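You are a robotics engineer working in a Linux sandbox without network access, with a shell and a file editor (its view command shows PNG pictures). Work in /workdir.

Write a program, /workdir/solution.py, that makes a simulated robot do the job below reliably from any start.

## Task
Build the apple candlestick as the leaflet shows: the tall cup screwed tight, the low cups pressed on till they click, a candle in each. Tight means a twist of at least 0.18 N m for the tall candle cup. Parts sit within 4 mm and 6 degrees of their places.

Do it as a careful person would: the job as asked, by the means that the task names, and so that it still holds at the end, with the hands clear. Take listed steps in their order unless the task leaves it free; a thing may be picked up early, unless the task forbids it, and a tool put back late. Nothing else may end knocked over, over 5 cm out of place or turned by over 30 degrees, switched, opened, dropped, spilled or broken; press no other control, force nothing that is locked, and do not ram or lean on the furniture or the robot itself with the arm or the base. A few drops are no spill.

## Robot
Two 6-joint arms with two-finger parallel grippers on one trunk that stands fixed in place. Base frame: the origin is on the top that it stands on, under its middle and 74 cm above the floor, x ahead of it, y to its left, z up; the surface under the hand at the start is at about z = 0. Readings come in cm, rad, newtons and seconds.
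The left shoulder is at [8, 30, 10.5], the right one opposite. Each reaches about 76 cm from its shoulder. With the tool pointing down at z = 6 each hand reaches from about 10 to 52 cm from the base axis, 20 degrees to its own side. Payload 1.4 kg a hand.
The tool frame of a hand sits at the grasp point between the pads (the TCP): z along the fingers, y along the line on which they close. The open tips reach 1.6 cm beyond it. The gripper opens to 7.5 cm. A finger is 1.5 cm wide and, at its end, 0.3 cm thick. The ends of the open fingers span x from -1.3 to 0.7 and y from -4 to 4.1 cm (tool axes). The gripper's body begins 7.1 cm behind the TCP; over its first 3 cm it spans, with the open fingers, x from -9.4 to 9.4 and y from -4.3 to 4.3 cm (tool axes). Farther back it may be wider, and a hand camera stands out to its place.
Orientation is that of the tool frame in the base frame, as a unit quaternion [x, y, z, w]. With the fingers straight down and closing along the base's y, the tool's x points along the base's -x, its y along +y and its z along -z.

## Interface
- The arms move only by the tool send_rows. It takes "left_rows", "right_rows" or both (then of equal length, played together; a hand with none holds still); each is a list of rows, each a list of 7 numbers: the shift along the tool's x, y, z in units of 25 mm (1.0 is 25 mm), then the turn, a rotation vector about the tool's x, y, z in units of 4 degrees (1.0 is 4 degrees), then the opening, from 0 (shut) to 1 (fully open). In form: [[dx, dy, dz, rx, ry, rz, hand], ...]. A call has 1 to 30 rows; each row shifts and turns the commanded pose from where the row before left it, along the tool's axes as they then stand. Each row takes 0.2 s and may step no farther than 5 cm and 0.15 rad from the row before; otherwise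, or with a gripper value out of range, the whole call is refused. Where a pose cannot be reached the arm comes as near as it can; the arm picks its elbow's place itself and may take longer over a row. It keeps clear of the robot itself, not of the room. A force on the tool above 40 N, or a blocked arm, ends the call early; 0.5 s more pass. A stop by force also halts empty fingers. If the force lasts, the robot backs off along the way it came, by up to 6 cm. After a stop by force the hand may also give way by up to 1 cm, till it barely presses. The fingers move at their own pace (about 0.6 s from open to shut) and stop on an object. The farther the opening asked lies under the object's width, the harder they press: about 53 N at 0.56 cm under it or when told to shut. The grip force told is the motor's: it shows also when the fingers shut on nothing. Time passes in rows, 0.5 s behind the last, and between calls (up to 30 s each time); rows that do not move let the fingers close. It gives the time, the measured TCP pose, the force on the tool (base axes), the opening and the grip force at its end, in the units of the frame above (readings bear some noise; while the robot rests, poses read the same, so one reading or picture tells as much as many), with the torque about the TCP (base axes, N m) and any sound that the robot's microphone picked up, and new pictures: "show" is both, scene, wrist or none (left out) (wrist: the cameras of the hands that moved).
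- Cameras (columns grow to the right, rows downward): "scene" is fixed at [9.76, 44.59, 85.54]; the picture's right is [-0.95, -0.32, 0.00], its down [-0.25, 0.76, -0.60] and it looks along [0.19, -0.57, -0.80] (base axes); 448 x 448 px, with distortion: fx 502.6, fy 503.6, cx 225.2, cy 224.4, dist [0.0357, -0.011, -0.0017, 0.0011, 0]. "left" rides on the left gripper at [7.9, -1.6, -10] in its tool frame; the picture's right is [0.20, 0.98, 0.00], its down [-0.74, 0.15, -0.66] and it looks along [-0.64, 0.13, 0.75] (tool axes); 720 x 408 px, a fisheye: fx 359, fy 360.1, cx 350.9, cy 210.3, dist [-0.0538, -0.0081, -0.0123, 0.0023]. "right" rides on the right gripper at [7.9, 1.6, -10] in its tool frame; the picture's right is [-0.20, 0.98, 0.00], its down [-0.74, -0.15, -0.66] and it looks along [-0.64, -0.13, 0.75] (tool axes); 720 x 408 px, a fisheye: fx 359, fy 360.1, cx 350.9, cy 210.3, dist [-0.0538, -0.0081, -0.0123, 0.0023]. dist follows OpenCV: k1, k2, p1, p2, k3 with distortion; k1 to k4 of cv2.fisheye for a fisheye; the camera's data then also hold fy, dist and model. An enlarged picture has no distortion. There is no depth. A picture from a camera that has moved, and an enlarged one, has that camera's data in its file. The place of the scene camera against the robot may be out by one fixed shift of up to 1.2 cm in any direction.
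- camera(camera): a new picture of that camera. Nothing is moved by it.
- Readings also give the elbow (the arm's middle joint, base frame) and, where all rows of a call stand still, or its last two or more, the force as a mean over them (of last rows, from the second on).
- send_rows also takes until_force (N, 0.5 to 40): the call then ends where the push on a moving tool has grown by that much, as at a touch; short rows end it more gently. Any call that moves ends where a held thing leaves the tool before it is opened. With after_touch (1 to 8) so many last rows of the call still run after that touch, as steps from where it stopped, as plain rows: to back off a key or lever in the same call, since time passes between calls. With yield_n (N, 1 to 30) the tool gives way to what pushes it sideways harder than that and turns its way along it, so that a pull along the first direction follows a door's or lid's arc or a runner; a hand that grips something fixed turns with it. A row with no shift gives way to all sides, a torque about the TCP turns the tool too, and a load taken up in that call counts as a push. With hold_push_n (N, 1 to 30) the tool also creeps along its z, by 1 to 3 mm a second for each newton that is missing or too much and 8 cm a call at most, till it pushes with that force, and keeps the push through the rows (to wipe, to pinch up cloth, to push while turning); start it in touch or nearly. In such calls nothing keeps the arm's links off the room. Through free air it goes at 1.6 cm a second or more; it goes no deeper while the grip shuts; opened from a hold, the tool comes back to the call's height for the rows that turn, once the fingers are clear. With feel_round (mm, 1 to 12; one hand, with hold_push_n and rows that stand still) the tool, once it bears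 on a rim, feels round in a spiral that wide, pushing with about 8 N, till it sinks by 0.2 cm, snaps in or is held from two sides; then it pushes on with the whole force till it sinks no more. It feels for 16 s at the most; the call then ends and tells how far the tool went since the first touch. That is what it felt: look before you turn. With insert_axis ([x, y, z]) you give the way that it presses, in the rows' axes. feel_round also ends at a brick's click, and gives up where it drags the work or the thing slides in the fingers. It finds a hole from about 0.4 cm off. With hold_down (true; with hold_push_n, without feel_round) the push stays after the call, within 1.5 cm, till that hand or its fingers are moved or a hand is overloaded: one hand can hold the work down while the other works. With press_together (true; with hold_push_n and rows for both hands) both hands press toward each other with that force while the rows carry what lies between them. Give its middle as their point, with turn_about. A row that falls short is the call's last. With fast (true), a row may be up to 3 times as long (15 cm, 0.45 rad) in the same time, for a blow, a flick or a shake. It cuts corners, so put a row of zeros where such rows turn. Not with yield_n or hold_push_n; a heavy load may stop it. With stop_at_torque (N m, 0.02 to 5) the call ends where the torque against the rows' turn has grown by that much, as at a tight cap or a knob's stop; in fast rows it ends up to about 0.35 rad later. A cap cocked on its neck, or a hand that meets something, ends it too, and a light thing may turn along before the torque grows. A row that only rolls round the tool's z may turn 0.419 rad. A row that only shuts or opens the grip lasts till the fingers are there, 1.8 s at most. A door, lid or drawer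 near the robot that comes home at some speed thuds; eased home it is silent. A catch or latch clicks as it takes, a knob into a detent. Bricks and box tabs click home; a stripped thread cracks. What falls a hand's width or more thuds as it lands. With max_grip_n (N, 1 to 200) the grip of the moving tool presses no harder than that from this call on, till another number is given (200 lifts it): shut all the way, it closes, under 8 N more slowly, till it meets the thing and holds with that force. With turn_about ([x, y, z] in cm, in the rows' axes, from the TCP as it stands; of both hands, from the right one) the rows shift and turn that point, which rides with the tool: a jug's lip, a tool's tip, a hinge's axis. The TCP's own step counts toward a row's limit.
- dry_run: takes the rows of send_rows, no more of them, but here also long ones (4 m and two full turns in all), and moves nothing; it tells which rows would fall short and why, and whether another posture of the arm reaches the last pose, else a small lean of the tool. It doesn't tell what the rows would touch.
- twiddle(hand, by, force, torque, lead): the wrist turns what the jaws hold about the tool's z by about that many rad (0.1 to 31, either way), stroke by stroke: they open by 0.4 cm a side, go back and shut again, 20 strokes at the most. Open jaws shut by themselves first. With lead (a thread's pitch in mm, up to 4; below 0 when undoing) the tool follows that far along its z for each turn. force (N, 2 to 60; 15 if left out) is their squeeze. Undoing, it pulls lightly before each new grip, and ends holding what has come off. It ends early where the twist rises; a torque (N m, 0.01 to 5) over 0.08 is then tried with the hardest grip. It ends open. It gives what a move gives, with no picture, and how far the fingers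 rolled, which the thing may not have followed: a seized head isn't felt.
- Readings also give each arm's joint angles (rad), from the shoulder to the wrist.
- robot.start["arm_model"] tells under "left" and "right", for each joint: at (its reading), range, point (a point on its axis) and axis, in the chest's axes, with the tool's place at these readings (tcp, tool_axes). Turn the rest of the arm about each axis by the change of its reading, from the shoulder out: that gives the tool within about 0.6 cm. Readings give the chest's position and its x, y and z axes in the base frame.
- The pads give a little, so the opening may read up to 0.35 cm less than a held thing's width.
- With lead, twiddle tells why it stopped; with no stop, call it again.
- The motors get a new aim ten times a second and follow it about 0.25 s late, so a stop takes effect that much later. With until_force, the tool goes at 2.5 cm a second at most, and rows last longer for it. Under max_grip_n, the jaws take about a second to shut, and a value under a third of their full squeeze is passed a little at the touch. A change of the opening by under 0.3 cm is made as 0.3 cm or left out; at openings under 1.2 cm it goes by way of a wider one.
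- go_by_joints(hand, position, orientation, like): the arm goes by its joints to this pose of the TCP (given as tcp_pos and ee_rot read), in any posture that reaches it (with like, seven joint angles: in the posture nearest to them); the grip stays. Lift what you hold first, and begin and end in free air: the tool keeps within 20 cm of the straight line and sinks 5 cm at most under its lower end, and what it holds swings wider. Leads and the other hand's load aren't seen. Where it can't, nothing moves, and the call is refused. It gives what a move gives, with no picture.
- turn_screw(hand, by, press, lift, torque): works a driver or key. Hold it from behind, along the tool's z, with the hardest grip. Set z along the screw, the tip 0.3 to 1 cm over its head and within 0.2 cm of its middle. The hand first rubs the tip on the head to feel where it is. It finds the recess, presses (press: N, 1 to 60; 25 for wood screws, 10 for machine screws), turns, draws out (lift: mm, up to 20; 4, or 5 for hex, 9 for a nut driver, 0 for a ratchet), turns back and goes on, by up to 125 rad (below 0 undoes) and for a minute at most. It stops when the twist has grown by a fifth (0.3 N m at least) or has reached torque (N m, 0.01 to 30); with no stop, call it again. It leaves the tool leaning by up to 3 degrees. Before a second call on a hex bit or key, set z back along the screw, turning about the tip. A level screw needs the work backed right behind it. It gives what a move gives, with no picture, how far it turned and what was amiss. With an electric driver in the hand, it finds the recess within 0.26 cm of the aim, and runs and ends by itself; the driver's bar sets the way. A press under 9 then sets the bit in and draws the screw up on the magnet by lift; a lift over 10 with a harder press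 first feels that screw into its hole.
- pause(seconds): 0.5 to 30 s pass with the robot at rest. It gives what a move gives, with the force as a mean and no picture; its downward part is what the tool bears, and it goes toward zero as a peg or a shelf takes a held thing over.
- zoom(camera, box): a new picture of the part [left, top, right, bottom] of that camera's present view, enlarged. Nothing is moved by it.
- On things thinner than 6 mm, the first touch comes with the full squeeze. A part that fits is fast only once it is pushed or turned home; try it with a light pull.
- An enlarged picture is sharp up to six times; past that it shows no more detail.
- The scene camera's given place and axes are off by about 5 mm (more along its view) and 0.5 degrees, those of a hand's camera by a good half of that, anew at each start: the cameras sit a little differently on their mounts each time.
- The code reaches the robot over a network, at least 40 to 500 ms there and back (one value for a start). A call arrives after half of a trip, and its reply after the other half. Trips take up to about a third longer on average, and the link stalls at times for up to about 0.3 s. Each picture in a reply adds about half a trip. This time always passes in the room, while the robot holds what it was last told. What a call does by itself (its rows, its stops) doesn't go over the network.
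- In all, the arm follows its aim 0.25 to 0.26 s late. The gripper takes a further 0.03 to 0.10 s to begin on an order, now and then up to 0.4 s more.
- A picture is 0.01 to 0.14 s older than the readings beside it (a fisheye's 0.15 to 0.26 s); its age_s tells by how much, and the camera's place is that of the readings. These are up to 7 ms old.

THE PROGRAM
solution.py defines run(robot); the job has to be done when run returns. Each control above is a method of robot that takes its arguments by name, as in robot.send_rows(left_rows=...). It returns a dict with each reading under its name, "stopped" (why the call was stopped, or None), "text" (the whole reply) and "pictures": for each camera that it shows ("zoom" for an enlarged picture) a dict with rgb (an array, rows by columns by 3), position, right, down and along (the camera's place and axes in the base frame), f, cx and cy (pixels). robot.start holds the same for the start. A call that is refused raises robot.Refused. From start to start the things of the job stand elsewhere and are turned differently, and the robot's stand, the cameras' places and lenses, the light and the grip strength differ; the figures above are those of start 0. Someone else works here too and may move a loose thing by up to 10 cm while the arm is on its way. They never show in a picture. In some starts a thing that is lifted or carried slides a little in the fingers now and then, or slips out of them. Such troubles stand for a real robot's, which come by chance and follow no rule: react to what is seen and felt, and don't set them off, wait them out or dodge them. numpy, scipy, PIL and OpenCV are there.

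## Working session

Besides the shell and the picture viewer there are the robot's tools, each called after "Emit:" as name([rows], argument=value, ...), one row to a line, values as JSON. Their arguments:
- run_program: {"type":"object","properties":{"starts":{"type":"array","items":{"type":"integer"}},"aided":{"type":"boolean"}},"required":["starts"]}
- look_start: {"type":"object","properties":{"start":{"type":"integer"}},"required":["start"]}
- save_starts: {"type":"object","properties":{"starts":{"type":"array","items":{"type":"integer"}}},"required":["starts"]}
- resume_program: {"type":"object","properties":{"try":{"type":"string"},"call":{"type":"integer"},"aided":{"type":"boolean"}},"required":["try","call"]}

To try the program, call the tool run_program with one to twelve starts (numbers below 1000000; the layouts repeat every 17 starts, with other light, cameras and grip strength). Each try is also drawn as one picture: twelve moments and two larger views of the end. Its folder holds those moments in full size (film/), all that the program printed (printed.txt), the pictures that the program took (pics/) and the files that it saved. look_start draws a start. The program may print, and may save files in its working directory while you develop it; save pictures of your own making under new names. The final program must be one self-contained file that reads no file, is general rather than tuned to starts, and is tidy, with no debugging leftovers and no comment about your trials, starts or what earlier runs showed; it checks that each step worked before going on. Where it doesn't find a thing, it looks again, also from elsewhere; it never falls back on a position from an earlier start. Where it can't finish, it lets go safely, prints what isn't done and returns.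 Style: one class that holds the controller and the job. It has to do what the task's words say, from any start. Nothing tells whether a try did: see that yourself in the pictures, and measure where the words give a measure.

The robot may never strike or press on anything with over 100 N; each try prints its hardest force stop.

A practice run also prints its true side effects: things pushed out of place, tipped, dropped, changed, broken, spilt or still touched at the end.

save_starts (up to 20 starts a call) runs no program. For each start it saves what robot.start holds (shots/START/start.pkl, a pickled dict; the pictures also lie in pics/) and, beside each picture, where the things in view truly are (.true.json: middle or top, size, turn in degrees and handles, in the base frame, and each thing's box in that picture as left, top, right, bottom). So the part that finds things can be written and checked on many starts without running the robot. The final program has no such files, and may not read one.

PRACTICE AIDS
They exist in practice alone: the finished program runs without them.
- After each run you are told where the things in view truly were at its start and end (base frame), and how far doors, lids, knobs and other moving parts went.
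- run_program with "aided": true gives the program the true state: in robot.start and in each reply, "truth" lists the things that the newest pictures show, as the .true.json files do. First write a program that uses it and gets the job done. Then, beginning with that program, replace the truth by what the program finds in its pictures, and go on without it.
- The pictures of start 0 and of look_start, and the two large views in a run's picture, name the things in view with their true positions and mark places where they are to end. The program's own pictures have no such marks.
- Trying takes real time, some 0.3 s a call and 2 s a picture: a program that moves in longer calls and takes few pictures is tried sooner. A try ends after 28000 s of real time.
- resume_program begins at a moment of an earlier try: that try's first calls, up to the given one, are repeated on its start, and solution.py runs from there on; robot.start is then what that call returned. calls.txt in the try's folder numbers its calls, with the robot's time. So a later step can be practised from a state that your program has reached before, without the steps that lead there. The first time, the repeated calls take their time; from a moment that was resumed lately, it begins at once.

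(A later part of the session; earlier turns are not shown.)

```bash
cd /workdir && cat src/25_fitting.py src/30_search.py src/35_grasps.py src/40_motion.py
```

```text
# ---------------------------------------------------------------- fitting outlines to pictures

OFFSETS = np.arange(-11, 12)


def reduced(view, level):
    """The view's picture, halved in size so many times."""
    if level not in view.maps:
        view.maps[level] = cv2.pyrDown(reduced(view, level - 1)) if level else cv2.GaussianBlur(view.rgb, (3, 3), 0.6)
    return view.maps[level]


def visible_outline(view, part, screens):
    """The part's outline in a view: points, outward directions, whether they are rims, and colours."""
    eye = view.pose[:3, 3]
    local_eye = (eye - part.pose[:3, 3]) @ part.pose[:3, :3]
    found = np.vstack([points for _, points in part.shape.outline])
    piece = np.repeat(np.arange(len(part.shape.outline)), [len(points) for _, points in part.shape.outline])
    sight = unit(local_eye - found[:, 0])
    facing = (np.einsum("nki,ni->nk", found[:, 2:], sight) > 0).sum(1)
    sharp = (found[:, 2] * found[:, 3]).sum(1) < 0.8
    keep = np.flatnonzero(((facing == 1) | (facing == 2) & sharp) & (abs((found[:, 1] * sight).sum(1)) < 0.96))
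    pixels, depth = project(view, apply(part.pose, found[keep, 0]))
    keep = keep[(sample(view.valid, pixels[None])[0] > 0) & (depth > 2)]
    keep = keep[~hidden(local_eye, found[keep, 0] + 0.4 * sight[keep], part.shape.solids, -0.02)]
    keep = keep[~hidden(eye, apply(part.pose, found[keep, 0] + 0.8 * sight[keep]), screens)]
    keep = keep[~hidden(eye, apply(part.pose, found[keep, 0]), view.robot, 0.2)]
    outward = np.cross(found[keep, 1], sight[keep])
    outward *= np.where((outward * found[keep, 2:].sum(1)).sum(1) < 0, -1, 1)[:, None]
    return apply(part.pose, found[keep, 0]), unit(outward) @ part.pose[:3, :3].T, facing[keep] == 1, piece[keep]


def edge_evidence(view, part, screens, step):
    """Looks across the part's outline in steps of about that length, for edges that run along it."""
    points, outward, rim, piece = visible_outline(view, part, screens)
    if len(points) < 8:
        return None
    pixels, depth = project(view, points)
    normal = unit((outward @ view.pose[:3, :3])[:, :2])
    stride = max(step * view.f / np.median(depth), 1.0)
    level = int(np.log2(stride) + 0.3)
    across = pixels[:, None] + stride * OFFSETS[:, None] * normal[:, None]
    along = 1.5 * stride * normal[:, None, ::-1] * [1, -1]
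    strips = np.array([sample(reduced(view, level), (across + side * along) / 2 ** level) for side in (-1, 0, 1)])
    light = np.log(strips.astype(np.float32) + 25)
    slope = norm(np.gradient(light.mean(0), axis=1), axis=-1)
    clutter = norm(light[2] - light[0], axis=-1) / 3
    before, here, after = slope[:, 2:-4], slope[:, 3:-3], slope[:, 4:-2]
    strength = here ** 2 / (here ** 2 + 0.035 ** 2 + 6 * clutter[:, 3:-3] ** 2) * ((here >= before) & (here > after))
    strength *= ndimage.minimum_filter1d(sample(view.valid, across), 5, axis=1)[:, 3:-3]
    favour = np.ones_like(strength)
    for k, (colour, _) in enumerate(part.shape.outline):
        if colour and (piece == k).any():
            like = likeness(strips[1, piece == k], colour)
            inner, outer = (like[:, 1:-5] + like[:, 2:-4]) / 2, (like[:, 4:-2] + like[:, 5:-1]) / 2
            favour[piece == k] = 0.3 + np.where(rim[piece == k, None], 0.7 * inner + 2 * np.maximum(inner - outer, 0),
                                                0.7 * np.maximum(inner, outer))
    peak = np.clip(0.5 * (after - before) / np.maximum(2 * here - before - after, 1e-6), -0.5, 0.5)
    lens = projection_slope((points - view.pose[:3, 3]) @ view.pose[:3, :3]) @ view.pose[:3, :3].T
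    push = np.einsum("ni,nij->nj", normal, lens) * view.f / stride
    return Record(strength=strength * favour, offset=OFFSETS[3:-3] + peak, push=push,
                  slope=np.c_[push, np.cross(points - middle_of(part), push)])


def fit(views, parts, spreads, steps, screens=(), slack=0.2):
    """Moves the parts till their outlines lie on the edges in the views, searching from coarse to fine steps.

    A spread tells how far a part may be off its present pose: three shifts and three turns. Each view may
    itself be shifted by its slack. Sets each part's scores (the share of its outline that each view confirms),
    its counts (of outline points in each view) and its score over all views.
    """
    size = 6 * len(parts)
    give = np.r_[np.ravel(spreads), np.repeat(np.broadcast_to(slack, len(views)), 3)]
    views = [Record(**vars(view)) for view in views]
    total, hold = np.zeros(len(give)), np.diag(give ** -2.0)
    for step in steps:
        found, slopes = {}, []
        for (i, part), (j, view) in product(enumerate(parts), enumerate(views)):
            others = [solid for each in parts if each is not part for solid in moved(each.shape.solids, each.pose)]
            if evidence := edge_evidence(view, part, others + list(screens), step):
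                found[i, j] = evidence
                slopes.append(np.zeros((len(evidence.push), len(give))))
                slopes[-1][:, 6 * i:6 * i + 6] = evidence.slope
                slopes[-1][:, size + 3 * j:size + 3 * j + 3] = -evidence.push
        for part in parts:
            part.scores, part.counts, part.score = np.zeros(len(views)), np.zeros(len(views)), 0.0
        if not found:
            break
        slope, change = np.vstack(slopes), np.zeros(len(give))
        strength, offset = (np.vstack([getattr(each, name) for each in found.values()]) for name in ("strength", "offset"))
        for width in (3.5, 2.8, 2.2, 1.7, 1.3, 1.1):
            match = strength * np.exp(-0.5 * ((offset - (slope @ change)[:, None]) / width) ** 2)
            match /= (match.sum(1, keepdims=True) + 0.4) * (2 * width) ** 2
            hold = (slope.T * match.sum(1)) @ slope + np.diag(give ** -2.0)
            change = np.linalg.solve(hold, slope.T @ (match * offset).sum(1) - total / give ** 2)
        total += change
        for part, move in zip(parts, change[:size].reshape(-1, 6)):
            middle = middle_of(part)
            part.pose = pose(rot(move[3:]), middle + move[:3]) @ shifted(part.pose, -middle)
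        for view, move in zip(views, change[size:].reshape(-1, 3)):
            view.pose = shifted(view.pose, move)
        for ((i, j), evidence), slope in zip(found.items(), slopes):
            miss = evidence.offset - (slope @ change)[:, None]
            parts[i].scores[j] = (np.minimum(evidence.strength, 1) * np.exp(-(miss / 1.6) ** 4)).max(1).mean()
            parts[i].counts[j] = len(miss)
            parts[i].score = parts[i].scores @ parts[i].counts / parts[i].counts.sum()
    return Record(views=views, doubt=inv(hold)[:size, :size])


# ---------------------------------------------------------------- where to search for parts

CELL = 0.25
GRID = np.stack(np.meshgrid(np.arange(-2, 66, CELL), np.arange(-58, 58, CELL), indexing="ij"), -1)
ALL_TURNS = np.array([spin(Z, 2 * np.pi * k / count) @ spin(Y, tilt * DEG)
                      for tilt, count in [(0, 1), (30, 6), (58, 10), (80, 12), (105, 12), (130, 9), (155, 5), (180, 1)]
                      for k in range(count)])


def colour_votes(views, screens):
    """A function that tells, over the table at some height, what share of the views see a colour there."""
    layers = []
    for view in views:
        rows, columns = view.valid.shape
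        pixels = np.stack(np.meshgrid(np.arange(4, columns, 8), np.arange(4, rows, 8)), -1)
        rays = np.c_[(pixels.reshape(-1, 2) - view.centre) / view.f, np.ones(pixels.size // 2)]
        clear = ~hidden(view.pose[:3, 3], apply(view.pose, 80 * rays), view.robot + screens).reshape(pixels.shape[:2])
        layers.append(np.dstack([view.rgb, cv2.resize(clear.astype(np.uint8), (columns, rows)) & view.valid]))

    @lru_cache(2)
    def colours_at(height):
        plane = np.array([[0, CELL, GRID[0, 0, 0]], [CELL, 0, GRID[0, 0, 1]], [0, 0, height], Z])
        return [cv2.warpPerspective(layer, np.array([[view.f, 0, view.centre[0]], [0, view.f, view.centre[1]], Z])
                                    @ inv(view.pose)[:3] @ plane, GRID.shape[1::-1],
                                    flags=cv2.WARP_INVERSE_MAP | cv2.INTER_LINEAR) for view, layer in zip(views, layers)]

    @lru_cache(None)
    def votes(colour, height):
        seen = colours_at(height)
        total = sum(likeness(layer[..., :3], colour) * layer[..., 3] for layer in seen)
        return np.pad(total / (sum(layer[..., 3] for layer in seen) + 0.7), 160).astype(np.float32)

    def at_offset(colour, offset):
        row, column = np.round(offset[:2] / CELL).astype(int) + 160
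        return votes(colour, round(offset[2] / 0.4) * 0.4)[row:row + GRID.shape[0], column:column + GRID.shape[1]]

    return at_offset


def signs_of(kind):
    """The ways a part may rest (turn, count of headings), and colours that show at and not at its points."""
    shape, upright = SHAPES[kind], np.eye(3)
    if kind == "board":
        inside, outside = ([[x, y, BOARD_TOP] for x, y in product((-32 - gap, -10, 10, 32 + gap), (-13 - gap, 0, 13 + gap))
                            if y or abs(x) > 10] for gap in (-1.5, 2))
        return [(upright, 180)], [("brown", inside)], outside
    if kind == "foot":
        return [(upright, 1)], [("iron", ring(6.2, 0.9, 12)), ("iron", ring(3.5, 1.8, 6))], ring(8, 0, 12)
    if kind == "candle":
        return ([(upright, 1), (spin(Y, np.pi / 2), 36)], [("wax", [z * Z]) for z in (4, 6.4, 8.8)],
                np.vstack([ring(2.3, z, 2) for z in (4, 6.4, 8.8)] + [12.5 * Z]))
    if "bar" in kind:
        body = np.linspace(*shape.pegs * 0.8, 4)
        return ([(upright, 180), (spin(X, np.pi / 2), 180)],
                [("green", body)] + [("yellow", [peg + 0.6 * Z]) for peg in shape.pegs], [])
    core = ring(0.6 * shape.radius - 0.3, shape.middle[2], 6) if "bead" in kind else ring(0.7, shape.middle[2], 4)
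    return [(upright, 1)], [(shape.colour, core)], []


def likely_poses(kind, votes, free, count):
    """The poses, on the free cells, at which the colours speak most for a part of that kind."""
    rests, present, absent = signs_of(kind)
    shape, tried = SHAPES[kind], []
    best, which = np.zeros(GRID.shape[:2]), np.zeros(GRID.shape[:2], int)
    for (rest, headings), level in product(rests, (-BOARD_TOP,) if kind == "board" else (0, BOARD_TOP)):
        for turn in spin(Z, np.arange(headings) * 2 * np.pi / headings) @ rest:
            low = (shape.corners @ turn[2]).min() + (0.85 if kind == "tall cup" else 0)
            frame = pose(turn, [*-(turn @ shape.middle)[:2], level - low])
            score = 1.0 if rest[2, 2] > 0.5 else 0.4
            for colour, points in present:
                score = score * sum(votes(colour, point) for point in apply(frame, points)) / len(points)
            if len(absent):
                score = score * (1 - sum(votes(shape.colour, point) for point in apply(frame, absent)) / len(absent)) ** 2
            which[score > best] = len(tried)
            best = np.maximum(best, score)
            tried.append(frame)
    found, best = [], best * free
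    least = max(0.02, 0.15 * best.max())
    while len(found) < count and best.max() > least:
        cell = np.unravel_index(best.argmax(), best.shape)
        found.append(shifted(tried[which[cell]], [*GRID[cell], 0]))
        best[norm(GRID - GRID[cell], axis=-1) < 2.8] = 0
    return found


def turned_about_middle(part, turn):
    return make_part(part.kind, pose(turn, middle_of(part) - turn @ part.shape.middle))


# ---------------------------------------------------------------- ways to hold the parts

def symmetries(kind):
    """The turns about its axis that leave a part looking the same."""
    count = 2 if "bar" in kind else 24
    return pose(spin(Z, np.arange(count) * 2 * np.pi / count))


@lru_cache(None)
def grasps_for(kind):
    """Tool poses in the part's frame, each with the part's width there and how much it is disliked."""
    found, height = [], SHAPES[kind].height

    def add(leans, width, dislike, level=None, lowest=None, along=0.0, depth=0.7):
        for lean in np.array(leans) * DEG:
            turn, pad = leaning(0, lean), np.array([-0.05, 0, depth])
            hangs = -((FINGER_SOLIDS[0].points - pad) @ turn[2]).min()
            contact = [along, 0, lowest + hangs if level is None else level]
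            found.append((pose(turn, contact - turn @ pad), width, dislike))

    if "bead" in kind:
        add(range(-180, 180, 6), 5.4, 0, level=2.7, depth=0.2)
    elif "bar" in kind:
        for along, dislike in ((0, 0), (-2.2, 0.2), (-4, 0.8)):
            add(range(-30, 61, 3), 2.8, dislike, lowest=0.3, along=along)
    elif "cup" in kind:
        add(range(-50, 101, 5), 2.7, 0, lowest=height - 1.75)
        add(range(-180, 180, 10), 3.7, 3, level=height - 2.15, depth=0.5)
    else:
        for level, dislike in ((7.8, 0), (6.5, 0.1), (5.2, 0.3)):
            add(range(-30, 101, 6), 2.0, dislike, level=level, depth=0.3)
        add(range(-90, 121, 10), 2.0, 1, level=6.5, depth=1.0)
    tools, widths, dislikes = map(np.array, zip(*found))
    return Record(tools=tools, widths=widths, dislikes=dislikes)


def resting_turns(kind):
    """The ways in which a part may be set down for a new grasp, each with how much it is disliked."""
    if "bar" in kind:
        return [(turn, 0) for turn in spin(Z, np.arange(0, 180, 30) * DEG)]
    lying = {"tall cup": 75, "low cup": 105, "candle": 90}.get(kind, 102)
    turns = [(turn, 1.5) for turn in spin(Z, np.arange(0, 360, 45) * DEG) @ spin(Y, lying * DEG)]
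    return turns + ([] if kind == "candle" else [(np.eye(3), 0)])


class Setback(Exception):
    """A step didn't work out; it may be tried again."""


class CandlestickBuilder:
    """The controller of both arms, and the job."""

    def __init__(self, robot):
        self.robot = robot
        self.random = np.random.default_rng(0)
        self.arms = [Record(name=name, side=side, mount=CAMERA_MOUNT[name], lens=robot.start["pictures"][name],
                            errors=ERROR_MEAN, opening=1.0, command=None, held=None, grip=None)
                     for name, side in SIDE.items()]
        self.parts = [make_part(kind, None) for kind in KIT]
        self.board, self.foot = self.parts[:2]
        self.level = None
        self.furniture = list(STAND)
        self.landmarks = np.zeros((0, 3))
        self.heard = ""
        self.read(robot.start)

    # ------------------------------------------------------------ readings and motion

    def read(self, reply):
        for arm in self.arms:
            turn = Rotation.from_quat(reply[arm.name + "_ee_rot"]).as_matrix()
            arm.motors = inverse(arm.side, pose(turn, reply[arm.name + "_tcp_pos"]))
            arm.width = reply[arm.name + "_gripper_width"]
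            arm.force = np.array(reply[arm.name + "_contact_force"])
            arm.torque = np.array(reply[arm.name + "_torque"])
            self.update_arm(arm)
        return reply

    def update_arm(self, arm):
        arm.q = arm.motors + joint_error(arm.side, arm.motors, arm.errors)
        arm.tool = forward(arm.side, arm.q)
        if arm.held:
            arm.held.pose = arm.tool @ arm.grip

    def other(self, arm):
        return self.arms[arm is self.arms[0]]

    def motors_for(self, arm, q):
        """The motors' angles at which the joints truly stand at q."""
        return q - joint_error(arm.side, q - arm.errors[:6], arm.errors)

    def mirrored(self, arm, q):
        """A posture of the right arm, for either arm."""
        return q * np.where([1, 0, 0, 0, 1, 1], -arm.side, 1)

    def take_command(self, arm):
        """Makes the commanded pose known again, by commanding the pose at which the hand is."""
        arm.command = arm.motors
        tool = forward(arm.side, arm.motors)
        try:
            self.read(self.robot.go_by_joints(hand=arm.name, position=tool[:3, 3].tolist(),
                                              orientation=Rotation.from_matrix(tool[:3, :3]).as_quat().tolist()))
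        except self.robot.Refused as refusal:
            self.note("refused", refusal)
            pass

    def play(self, arm, commands, rest=1, **options):
        """Sends one row for each set of motor angles, and some rows of rest."""
        if arm.command is None:
            self.take_command(arm)
        commands = np.clip(np.reshape(commands, (-1, 6)), JOINT_LOW + 0.01, JOINT_HIGH - 0.01)
        commands = np.vstack([arm.command, commands])
        commands = np.vstack([commands] + [commands[-1]] * rest)
        tools = forward(arm.side, commands)
        steps = inv(tools[:-1]) @ tools[1:]
        rows = np.c_[steps[:, :3, 3] / 2.5, rotvec(steps) / (4 * DEG), np.full(len(steps), arm.opening)]
        for chunk in np.array_split(rows, -(-len(rows) // 30)):
            reply = self.read(self.robot.send_rows(**{arm.name + "_rows": chunk.tolist()}, **options))
            self.heard += reply["text"]
            if reply["stopped"] or "out of reach" in reply["text"]:
                arm.command = None
                raise Setback(f"the {arm.name} arm stopped short: {reply['stopped'] or 'out of reach'}")
        arm.command = commands[-1]

    def follow(self, arm, path, pace=1.0, rest=1):
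        """Leads the joints from where they are through the given true angles, allowing for friction."""
        path = np.vstack([arm.motors, self.motors_for(arm, np.reshape(path, (-1, 6)))])
        lengths = norm(np.diff(path, axis=0) * [1.7, 1.7, 1.5, 1, 1, 1], axis=1)
        lengths = np.maximum(lengths, abs(np.diff(path, axis=0)).sum(1) * 0.9)
        marks = np.r_[0, np.cumsum(lengths + 1e-9)]
        count = int(marks[-1] / (0.11 * pace)) + 3
        speed = np.minimum(np.minimum(np.arange(count) + 1, count - np.arange(count)), 3)
        along = np.r_[0, np.cumsum(speed)] / speed.sum() * marks[-1]
        motors = np.stack([np.interp(along, marks, column) for column in path.T], 1)
        lead = np.zeros(6) if arm.command is None else arm.command - arm.motors
        commands = []
        for before, after in zip(motors, motors[1:]):
            most = np.maximum(FRICTION_LAG, abs(lead) - 0.01)
            lead = np.clip(lead + 3 * (after - before), -most, most)
            commands.append(after + lead)
        self.play(arm, commands, rest)

    def set_opening(self, arm, width, **options):
        opening = float(np.clip(width / 7.5, 0, 1))
        if opening != arm.opening:
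            arm.opening = opening
            self.play(arm, [], rest=2, **options)

    # ------------------------------------------------------------ pictures

    def arm_solids(self, arm, q, width, camera=True):
        frames = link_frames(arm.side, q)
        solids = [moved([solid], frames[link])[0] for link, solid in ARM_SOLIDS]
        for sign in (1, -1):
            solids += moved(FINGER_SOLIDS, frames[6] @ pose(np.diag([1, sign, 1]), sign * width / 2 * Y))
        return solids + (moved(CAMERA_SOLIDS, frames[6] @ arm.mount) if camera else [])

    def robot_bodies(self, postures):
        """Both arms as solids, as they stood when a picture was taken."""
        return [solid for arm, (motors, width, looking) in zip(self.arms, postures) for solid in
                self.arm_solids(arm, motors + joint_error(arm.side, motors, arm.errors), width, not looking)]

    def camera_pose(self, arm):
        return arm.tool @ camera_mount(arm.mount, arm.errors)

    def make_view(self, arm, rgb, f, centre, valid):
        postures = [(each.motors, each.width, each is arm) for each in self.arms]
        return Record(arm=arm, rgb=rgb, f=f, centre=np.array(centre, float), valid=valid, motors=arm.motors,
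                      pose=self.camera_pose(arm), postures=postures, robot=self.robot_bodies(postures), maps={})

    def wide_view(self, arm):
        """The hand camera's whole picture, with its distortion taken out."""
        picture = self.robot.camera(camera=arm.name)["pictures"][arm.name]
        lens = np.array([[picture["f"], 0, picture["cx"]], [0, picture["fy"], picture["cy"]], [0, 0, 1]])
        flat = np.array([[400.0, 0, 520], [0, 400, 380], [0, 0, 1]])
        maps = cv2.fisheye.initUndistortRectifyMap(lens, np.array(picture["dist"], float), np.eye(3), flat,
                                                   (1040, 660), cv2.CV_32FC1)
        rgb = cv2.remap(picture["rgb"], *maps, cv2.INTER_CUBIC)
        valid = cv2.remap(np.ones(picture["rgb"].shape[:2], np.uint8), *maps, cv2.INTER_NEAREST)
        valid &= cv2.circle(np.zeros_like(valid), (520, 380), 600, 1, -1)
        return self.make_view(arm, rgb, flat[0, 0], flat[:2, 2], cv2.erode(valid, np.ones((7, 7))))

    def close_view(self, arm, point, radius):
        """An enlarged picture of a ball of that radius round the point."""
        camera, lens = self.camera_pose(arm), arm.lens
        local = (point - camera[:3, 3]) @ camera[:3, :3]
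        off_axis = angle_between(local, Z)
        bent = off_axis * (1 + np.dot(lens["dist"], off_axis ** np.array([2, 4, 6, 8])))
        pixel = unit(local[:2]) * bent * lens["f"] + [lens["cx"], lens["cy"]]
        half = max(lens["f"] * np.arctan(radius / norm(local)), 45)
        if half > 190 or off_axis + half / lens["f"] > 1.0:
            return self.wide_view(arm)
        pixel = np.clip(pixel, half, np.array(lens["rgb"].shape[1::-1]) - half)
        corners = [int(round(value)) for value in np.r_[pixel - half, pixel + half]]
        picture = self.robot.zoom(camera=arm.name, box=corners)["pictures"]["zoom"]
        return self.make_view(arm, picture["rgb"], picture["f"], [picture["cx"], picture["cy"]],
                              np.ones(picture["rgb"].shape[:2], np.uint8))
```

```bash
cd /workdir && cat src/55_finding.py src/60_planning.py src/62_looking.py
```

```text
    # ------------------------------------------------------------ finding the parts

    def solids_of(self, ignore=(), only=None):
        """The known parts as solids."""
        return [solid for part in (self.parts if only is None else only)
                if part and part.pose is not None and not any(part is each for each in ignore)
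                for solid in moved(part.shape.solids, part.pose)]

    def borne_by(self, base):
        return [part for part in self.parts if part.base is base]

    def best_views(self, part, views, count):
        """Those views that show the part large, unhidden and from different sides."""
        points = apply(part.pose, part.shape.skin[::len(part.shape.skin) // 8])
        screens, middle = self.solids_of([part]), middle_of(part)
        offsets = np.array([view.pose[:3, 3] - middle for view in views])
        worth = np.array([view.f * ((sample(view.valid, project(view, points[None])[0])[0] > 0)
                                    & ~hidden(view.pose[:3, 3], points + 0.5 * Z, view.robot + screens)).mean() ** 2
                          for view in views]) / norm(offsets, axis=1)
        chosen = []
        while len(chosen) < count and worth.max() > 0:
            chosen.append(worth.argmax())
            worth *= np.minimum(0.3 + angle_between(offsets, offsets[chosen[-1]]), 1)
            worth[chosen] = 0
        return [views[k] for k in chosen]

    def best_fit(self, starts, views, ignore=()):
        """Fits a resting part from each of many poses, narrowing down to the best that neither floats nor sinks."""
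        screens = self.solids_of(ignore)
        for steps, keep, shown in (([0.25, 0.16], 6, views[:3]), ([0.16, 0.1, 0.06, 0.04], 1, views)):
            for part in starts:
                level = 0.01 if part.kind in ("board", "foot") else 0.4
                fit(shown, [part], [[1, 1, 1, level, level, 0.4]], steps, screens, slack=0.1)
                if level > 0.01:
                    gap = distance(apply(part.pose, part.shape.skin), screens + self.furniture).min()
                    part.score *= ramp(abs(gap), 1.4, 0.35)
            starts = sorted(starts, key=lambda part: (0.25 - part.score) * part.counts.sum())[:keep]
        return starts[0]

    def search(self, kinds, views, count):
        """The best fits for parts of these kinds, which share a colour, where no known part is."""
        free = distance(np.dstack([GRID, np.full(GRID.shape[:2], 2.0)]), self.furniture, far=2.0) > 1.5
        for part in self.parts:
            if part.pose is not None and part.shape.colour == SHAPES[kinds[0]].colour:
                free &= norm(GRID - middle_of(part)[:2], axis=-1) > 2.8
        votes = colour_votes(views, self.solids_of([part for part in self.parts if part.kind != "candle"]))
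        found = []
        for frame in likely_poses(kinds[0], votes, free, count + 2):
            guess = make_part(kinds[0], frame)
            shown = self.best_views(guess, views, 7)
            if len(shown) < 2:
                continue
            if "cup" in guess.kind or "bead" in guess.kind:
                starts = [make_part(kind, pose(turn, middle_of(guess) - turn @ SHAPES[kind].middle))
                          for kind in kinds for turn in ALL_TURNS]
            elif guess.kind == "foot":
                starts = [turned_about_middle(guess, turn) for turn in spin(Z, np.arange(0, 90, 15) * DEG)]
            else:
                starts = [guess]
            found.append(self.best_fit(starts, shown))
        self.note("search", [(p.kind, middle_of(p), p.score) for p in found])
        return sorted(found, key=lambda part: -part.score)

    def find_missing(self, views):
        """Gives a pose to each part that has none and shows in the views."""
        for family in SEARCH_ORDER:
            missing = [part for part in self.parts if part.kind in family and part.pose is None]
            kinds = [kind for kind in family if any(part.kind == kind for part in missing)]
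            for found in self.search(kinds, views, len(missing)) if missing else []:
                taken = any(part.pose is not None and part.kind in family
                            and norm(middle_of(part) - middle_of(found)) < 2.4 for part in self.parts)
                vacant = [part for part in missing if part.kind == found.kind and part.pose is None]
                if vacant and not taken and found.score > 0.3:
                    vacant[0].pose, vacant[0].score = found.pose, found.score
                    if found.kind == "foot" and self.level is None:
                        self.level = found.pose[2, 3] - BOARD_TOP * round(found.pose[2, 3] / BOARD_TOP)
                        self.board.pose[2, 3] = self.level
                        self.furniture[:1] = moved(STAND[:1], pose(at=self.level * Z))

    def leaflet_solid(self):
        """The room that the leaflet takes up, from the landmarks on its face."""
        marks = self.landmarks
        marks = marks[(marks[:, 2] > 3.5) & (marks[:, 2] < 28) & (marks[:, 0] > 35) & (marks[:, 0] < 80)]
        face = np.zeros(len(marks), bool)
        for a, b, c in marks[self.random.integers(len(marks), size=(200, 3))] if len(marks) else []:
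            normal = unit(np.cross(b - a, c - a))
            if 0.2 < abs(normal[2]) < 0.8:
                face = max(face, abs((marks - a) @ normal) < 0.4, key=np.sum)
        if face.sum() < 30:
            return []
        centre = marks[face].mean(0)
        normal = np.linalg.svd(marks[face] - centre, full_matrices=False)[2][2]
        across = unit(np.cross(Z, normal))
        rising = np.cross(normal, across) / np.cross(normal, across)[2]
        low, high = np.percentile((marks[face] - centre) @ across, [0.5, 99.5])
        corners = np.array([centre + side * across + (height - centre[2]) * rising
                            for side in (min(high - 41.5, low - 1), max(low + 41.5, high + 1)) for height in (-1, 27)])
        return [convex(np.vstack([corners, corners * [1, 1, 0]]))]

    # ------------------------------------------------------------ keeping clear

    def obstacles(self, arm, ignore=()):
        """What the arm has to keep clear of."""
        other = self.other(arm)
        return self.furniture + self.arm_solids(other, other.q, other.width) + self.solids_of([arm.held, *ignore])

    def hand_balls(self, arm, widths, load=None):
        """For each opening, balls round the fingers, the camera and a load, in the tool's frame."""
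        finger = FINGER_BALLS + np.outer(widths, [0, 0.5, 0, 0])[:, None]
        fixed = np.c_[apply(arm.mount, CAMERA_BALLS[:, :3]), CAMERA_BALLS[:, 3]]
        fixed = np.tile(fixed if load is None else np.vstack([fixed, load]), (len(finger), 1, 1))
        return np.concatenate([finger, finger * [1, -1, 1, 1], fixed], 1)

    def load_balls(self, part, grip):
        return None if part is None else np.c_[apply(grip, part.shape.skin), np.zeros(len(part.shape.skin))]

    def clearance(self, arm, q, solids, width=None, load=None, far=3.0):
        """For each posture, the least gap (up to `far`) between the arm and the solids or its own upper arm."""
        frames = link_frames(arm.side, np.reshape(q, (-1, 6)))
        hand = self.hand_balls(arm, arm.width if width is None else width, load)
        links = ARM_BALLS[:, 0].astype(int)
        centres = np.concatenate([apply(frames[:, links], ARM_BALLS[:, None, 1:4])[:, :, 0],
                                  apply(frames[:, 6], hand[..., :3])], 1)
        radii = np.r_[ARM_BALLS[:, 4], hand[0, :, 3]]
        gap = np.full(len(frames), far)
        for group in (radii < 1.6, radii >= 1.6):
            gap = np.minimum(gap, (distance(centres[:, group], solids, far + radii[group].max()) - radii[group]).min(1))
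        outer = np.r_[links >= 4, np.ones(hand.shape[1], bool)]
        for link, solid in ARM_SOLIDS[:2]:
            local = apply(inv(frames[:, link]), centres[:, outer])
            gap = np.minimum(gap, (distance(local, [solid], far + 5) - radii[outer]).min(1) - 0.7)
        return gap

    def reachable(self, arm, q, room=0.04):
        return joint_room(q - arm.errors[:6]) > room

    def route(self, arm, goal):
        """A short way through joint space that keeps clear of everything, or None."""
        solids, load = self.obstacles(arm), self.load_balls(arm.held, arm.grip)
        ends, weight = np.array([arm.q, goal]), np.array([35, 35, 30, 18, 15, 10])
        end_gaps = self.clearance(arm, ends, solids, load=load)

        def free(q, want):
            away = norm((q[:, None] - ends) * weight, axis=2)
            need = np.minimum(want, (np.minimum(end_gaps, 0.6) - 0.15 + 0.12 * away).min(1))
            return self.clearance(arm, q, solids, load=load) > need

        for count, spread, want in ((0, 0, 2.0), (120, 0.3, 2.0), (300, 0.5, 1.3), (500, 0.7, 0.8)):
            share = np.clip(self.random.uniform(-0.3, 1.3, (count, 1)), 0, 1)
            nodes = ends[0] + share * (ends[1] - ends[0])
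            nodes += (self.mirrored(arm, PARK) - nodes) * self.random.uniform(0, 1.4 * spread, (count, 1))
            nodes += self.random.normal(0, spread, (count, 6)) * self.random.uniform(0.1, 1, (count, 1))
            nodes = np.vstack([ends, nodes[self.reachable(arm, nodes)]])
            nodes = nodes[free(nodes, want + 0.3)]
            length = norm((nodes[:, None] - nodes) * weight, axis=2) + 1e-3
            checked = set()
            for _ in range(250):
                before = dijkstra(length, indices=1, return_predecessors=True)[1]
                if before[0] < 0:
                    break
                way = [0]
                while way[-1] != 1:
                    way.append(before[way[-1]])
                for a, b in set(zip(way, way[1:])) - checked:
                    if free(np.linspace(nodes[a], nodes[b], int(length[a, b]) + 3), want).all():
                        checked.add((a, b))
                    else:
                        length[a, b] = length[b, a] = 0
                if checked >= set(zip(way, way[1:])):
                    return nodes[way[1:]]
        return None

    def travel(self, arm, goal, rest=2):
        path = self.route(arm, goal)
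        if path is None:
            raise Setback(f"no clear way for the {arm.name} arm")
        self.follow(arm, path, pace=0.8 if arm.held else 1.0, rest=rest)

    def park(self, arm):
        if abs(arm.q - self.mirrored(arm, PARK)).max() > 0.05:
            self.travel(arm, self.mirrored(arm, PARK), rest=0)

    def line(self, arm, start, end):
        """Postures along the straight way between two tool poses."""
        turn = rotvec(inv(start) @ end)
        share = np.linspace(0, 1, int(norm(end[:3, 3] - start[:3, 3]) / 0.7 + norm(turn) / 0.05) + 2)[1:, None]
        return inverse(arm.side, pose(start[:3, :3] @ rot(share * turn), start[:3, 3] + share * (end - start)[:3, 3]))

    def glide(self, arm, end, pace=0.35, rest=1):
        path = self.line(arm, arm.tool, end)
        if not self.reachable(arm, path, -0.015).all():
            raise Setback(f"the {arm.name} arm can't go straight there")
        self.follow(arm, path, pace, rest)

    def list_lookouts(self, arm):
        """Many postures of the arm, each with its camera's pose, to choose views from."""
        q = self.mirrored(arm, self.random.uniform([-1.0, -1.3, -0.85, -0.5, -1.4, -1.95],
                                                   [2.2, 1.2, 1.3, 1.55, 1.4, 1.95], (300000, 6)))
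        q = q[self.reachable(arm, q, 0.06)]
        tools = np.concatenate([forward(arm.side, chunk) for chunk in np.array_split(q, 30)])
        keep = (tools[:, 2, 3] > 4) & (tools[:, 2, 3] < 45) & (tools[:, 0, 3] > 2)
        arm.lookouts = q[keep], tools[keep] @ camera_mount(arm.mount, arm.errors)

    def viewpoint(self, arm, targets, dislike, ignore=(), extra=()):
        """The best clear posture from which the arm's camera sees all target points, or None.

        dislike(directions, distances) rates lines of sight, given from the targets to the camera.
        """
        q, cameras = arm.lookouts
        offset = cameras[:, :3, 3] - targets.mean(0)
        ray = -np.einsum("ni,nij->nj", unit(offset), cameras[:, :3, :3])
        usable = np.flatnonzero((ray[:, 2] > 0.84) & (ray[:, 1] > -0.40) & (ray[:, 1] < 0.05))
        cost = dislike(unit(offset[usable]), norm(offset[usable], axis=1)) + 0.1 * norm(q[usable] - arm.q, axis=1)
        solids, screens = self.obstacles(arm) + list(extra), self.obstacles(arm, ignore)
        load = self.load_balls(arm.held, arm.grip)
        for batch in np.array_split(np.argsort(cost)[:1200], 12):
            if not len(batch):
                break
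            for k in batch[self.clearance(arm, q[usable[batch]], solids, load=load) > 2.3]:
                own = self.arm_solids(arm, q[usable[k]], arm.width, camera=False)
                eye = cameras[usable[k], :3, 3]
                if not (hidden(eye, targets, own, 0.5).any() or hidden(eye, targets, screens).any()):
                    return q[usable[k]]
        return None

    # ------------------------------------------------------------ close looks

    def relocate(self, part, frame):
        """Gives the part a new pose; what it bears goes along."""
        for each in self.borne_by(part):
            self.relocate(each, frame @ inv(part.pose) @ each.pose)
        part.pose = frame

    def views_of(self, arm, targets, radius, count, elevation, ignore=(), extra=(), across=None):
        """Close views of the target points from different sides; the last one looks across a direction if given."""
        self.set_opening(arm, 0)
        centre, sides, stops = targets.mean(0), [] if across is None else [across], []

        def dislike(directions, distances):
            alike = sum(abs(unit(directions * [1, 1, 0.3]) @ unit(side * [1, 1, 0.3])) ** 2 for side in sides[-1:])
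            return 2 * alike + 2 * abs(np.arcsin(directions[:, 2]) - elevation) + abs(distances - 14 - radius) / 15

        for _ in range(count):
            q = self.viewpoint(arm, targets, dislike, ignore, extra)
            if q is not None:
                stops.insert(0, q)
                sides.append((forward(arm.side, q) @ arm.mount)[:3, 3] - centre)
        views = []
        for q in stops:
            self.travel(arm, q)
            views.append(self.close_view(arm, centre, radius))
        return views

    def nearest_arm(self, point):
        return self.arms[int(point[1] < 0)]

    def inspect(self, part):
        """Looks closely at how a bead or cup lies."""
        middle = middle_of(part)
        arm = self.nearest_arm(middle)
        self.park(self.other(arm))
        views = self.views_of(arm, middle + ring(0.8, 0.5, 3), 4.5, 2, 45 * DEG, [part])
        found = self.best_fit([turned_about_middle(part, turn) for turn in ALL_TURNS], views, [part])
        self.note("inspect", part.kind, found.scores, middle_of(found) - middle, "tilt", angle_between(found.pose[:3, 2], Z) / DEG); self.draw(views, [found])
        if found.score < 0.35:
            part.pose = None
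            raise Setback(f"the {part.kind} isn't where it was")
        part.pose = found.pose

    def track(self, views, parts, spreads, slack=0.2, coarsest=0.16):
        """Copies of the parts, fitted to the views from their known poses."""
        screens, tries = self.solids_of(parts), []
        for first in (coarsest, coarsest / 2):
            copies = [make_part(part.kind, part.pose) for part in parts]
            result = fit(views, copies, spreads, [first, *np.geomspace(first, 0.02, 5)], screens, slack)
            tries.append((copies, result))
        copies, result = max(tries, key=lambda each: sum(part.score for part in each[0]))
        self.note("track", *[(p.kind, p.scores, p.counts.astype(int), middle_of(p) - middle_of(o), rotvec(p.pose @ inv(o.pose)) / DEG) for p, o in zip(copies, parts)]); self.draw(result.views, copies, screens)
        return copies
```

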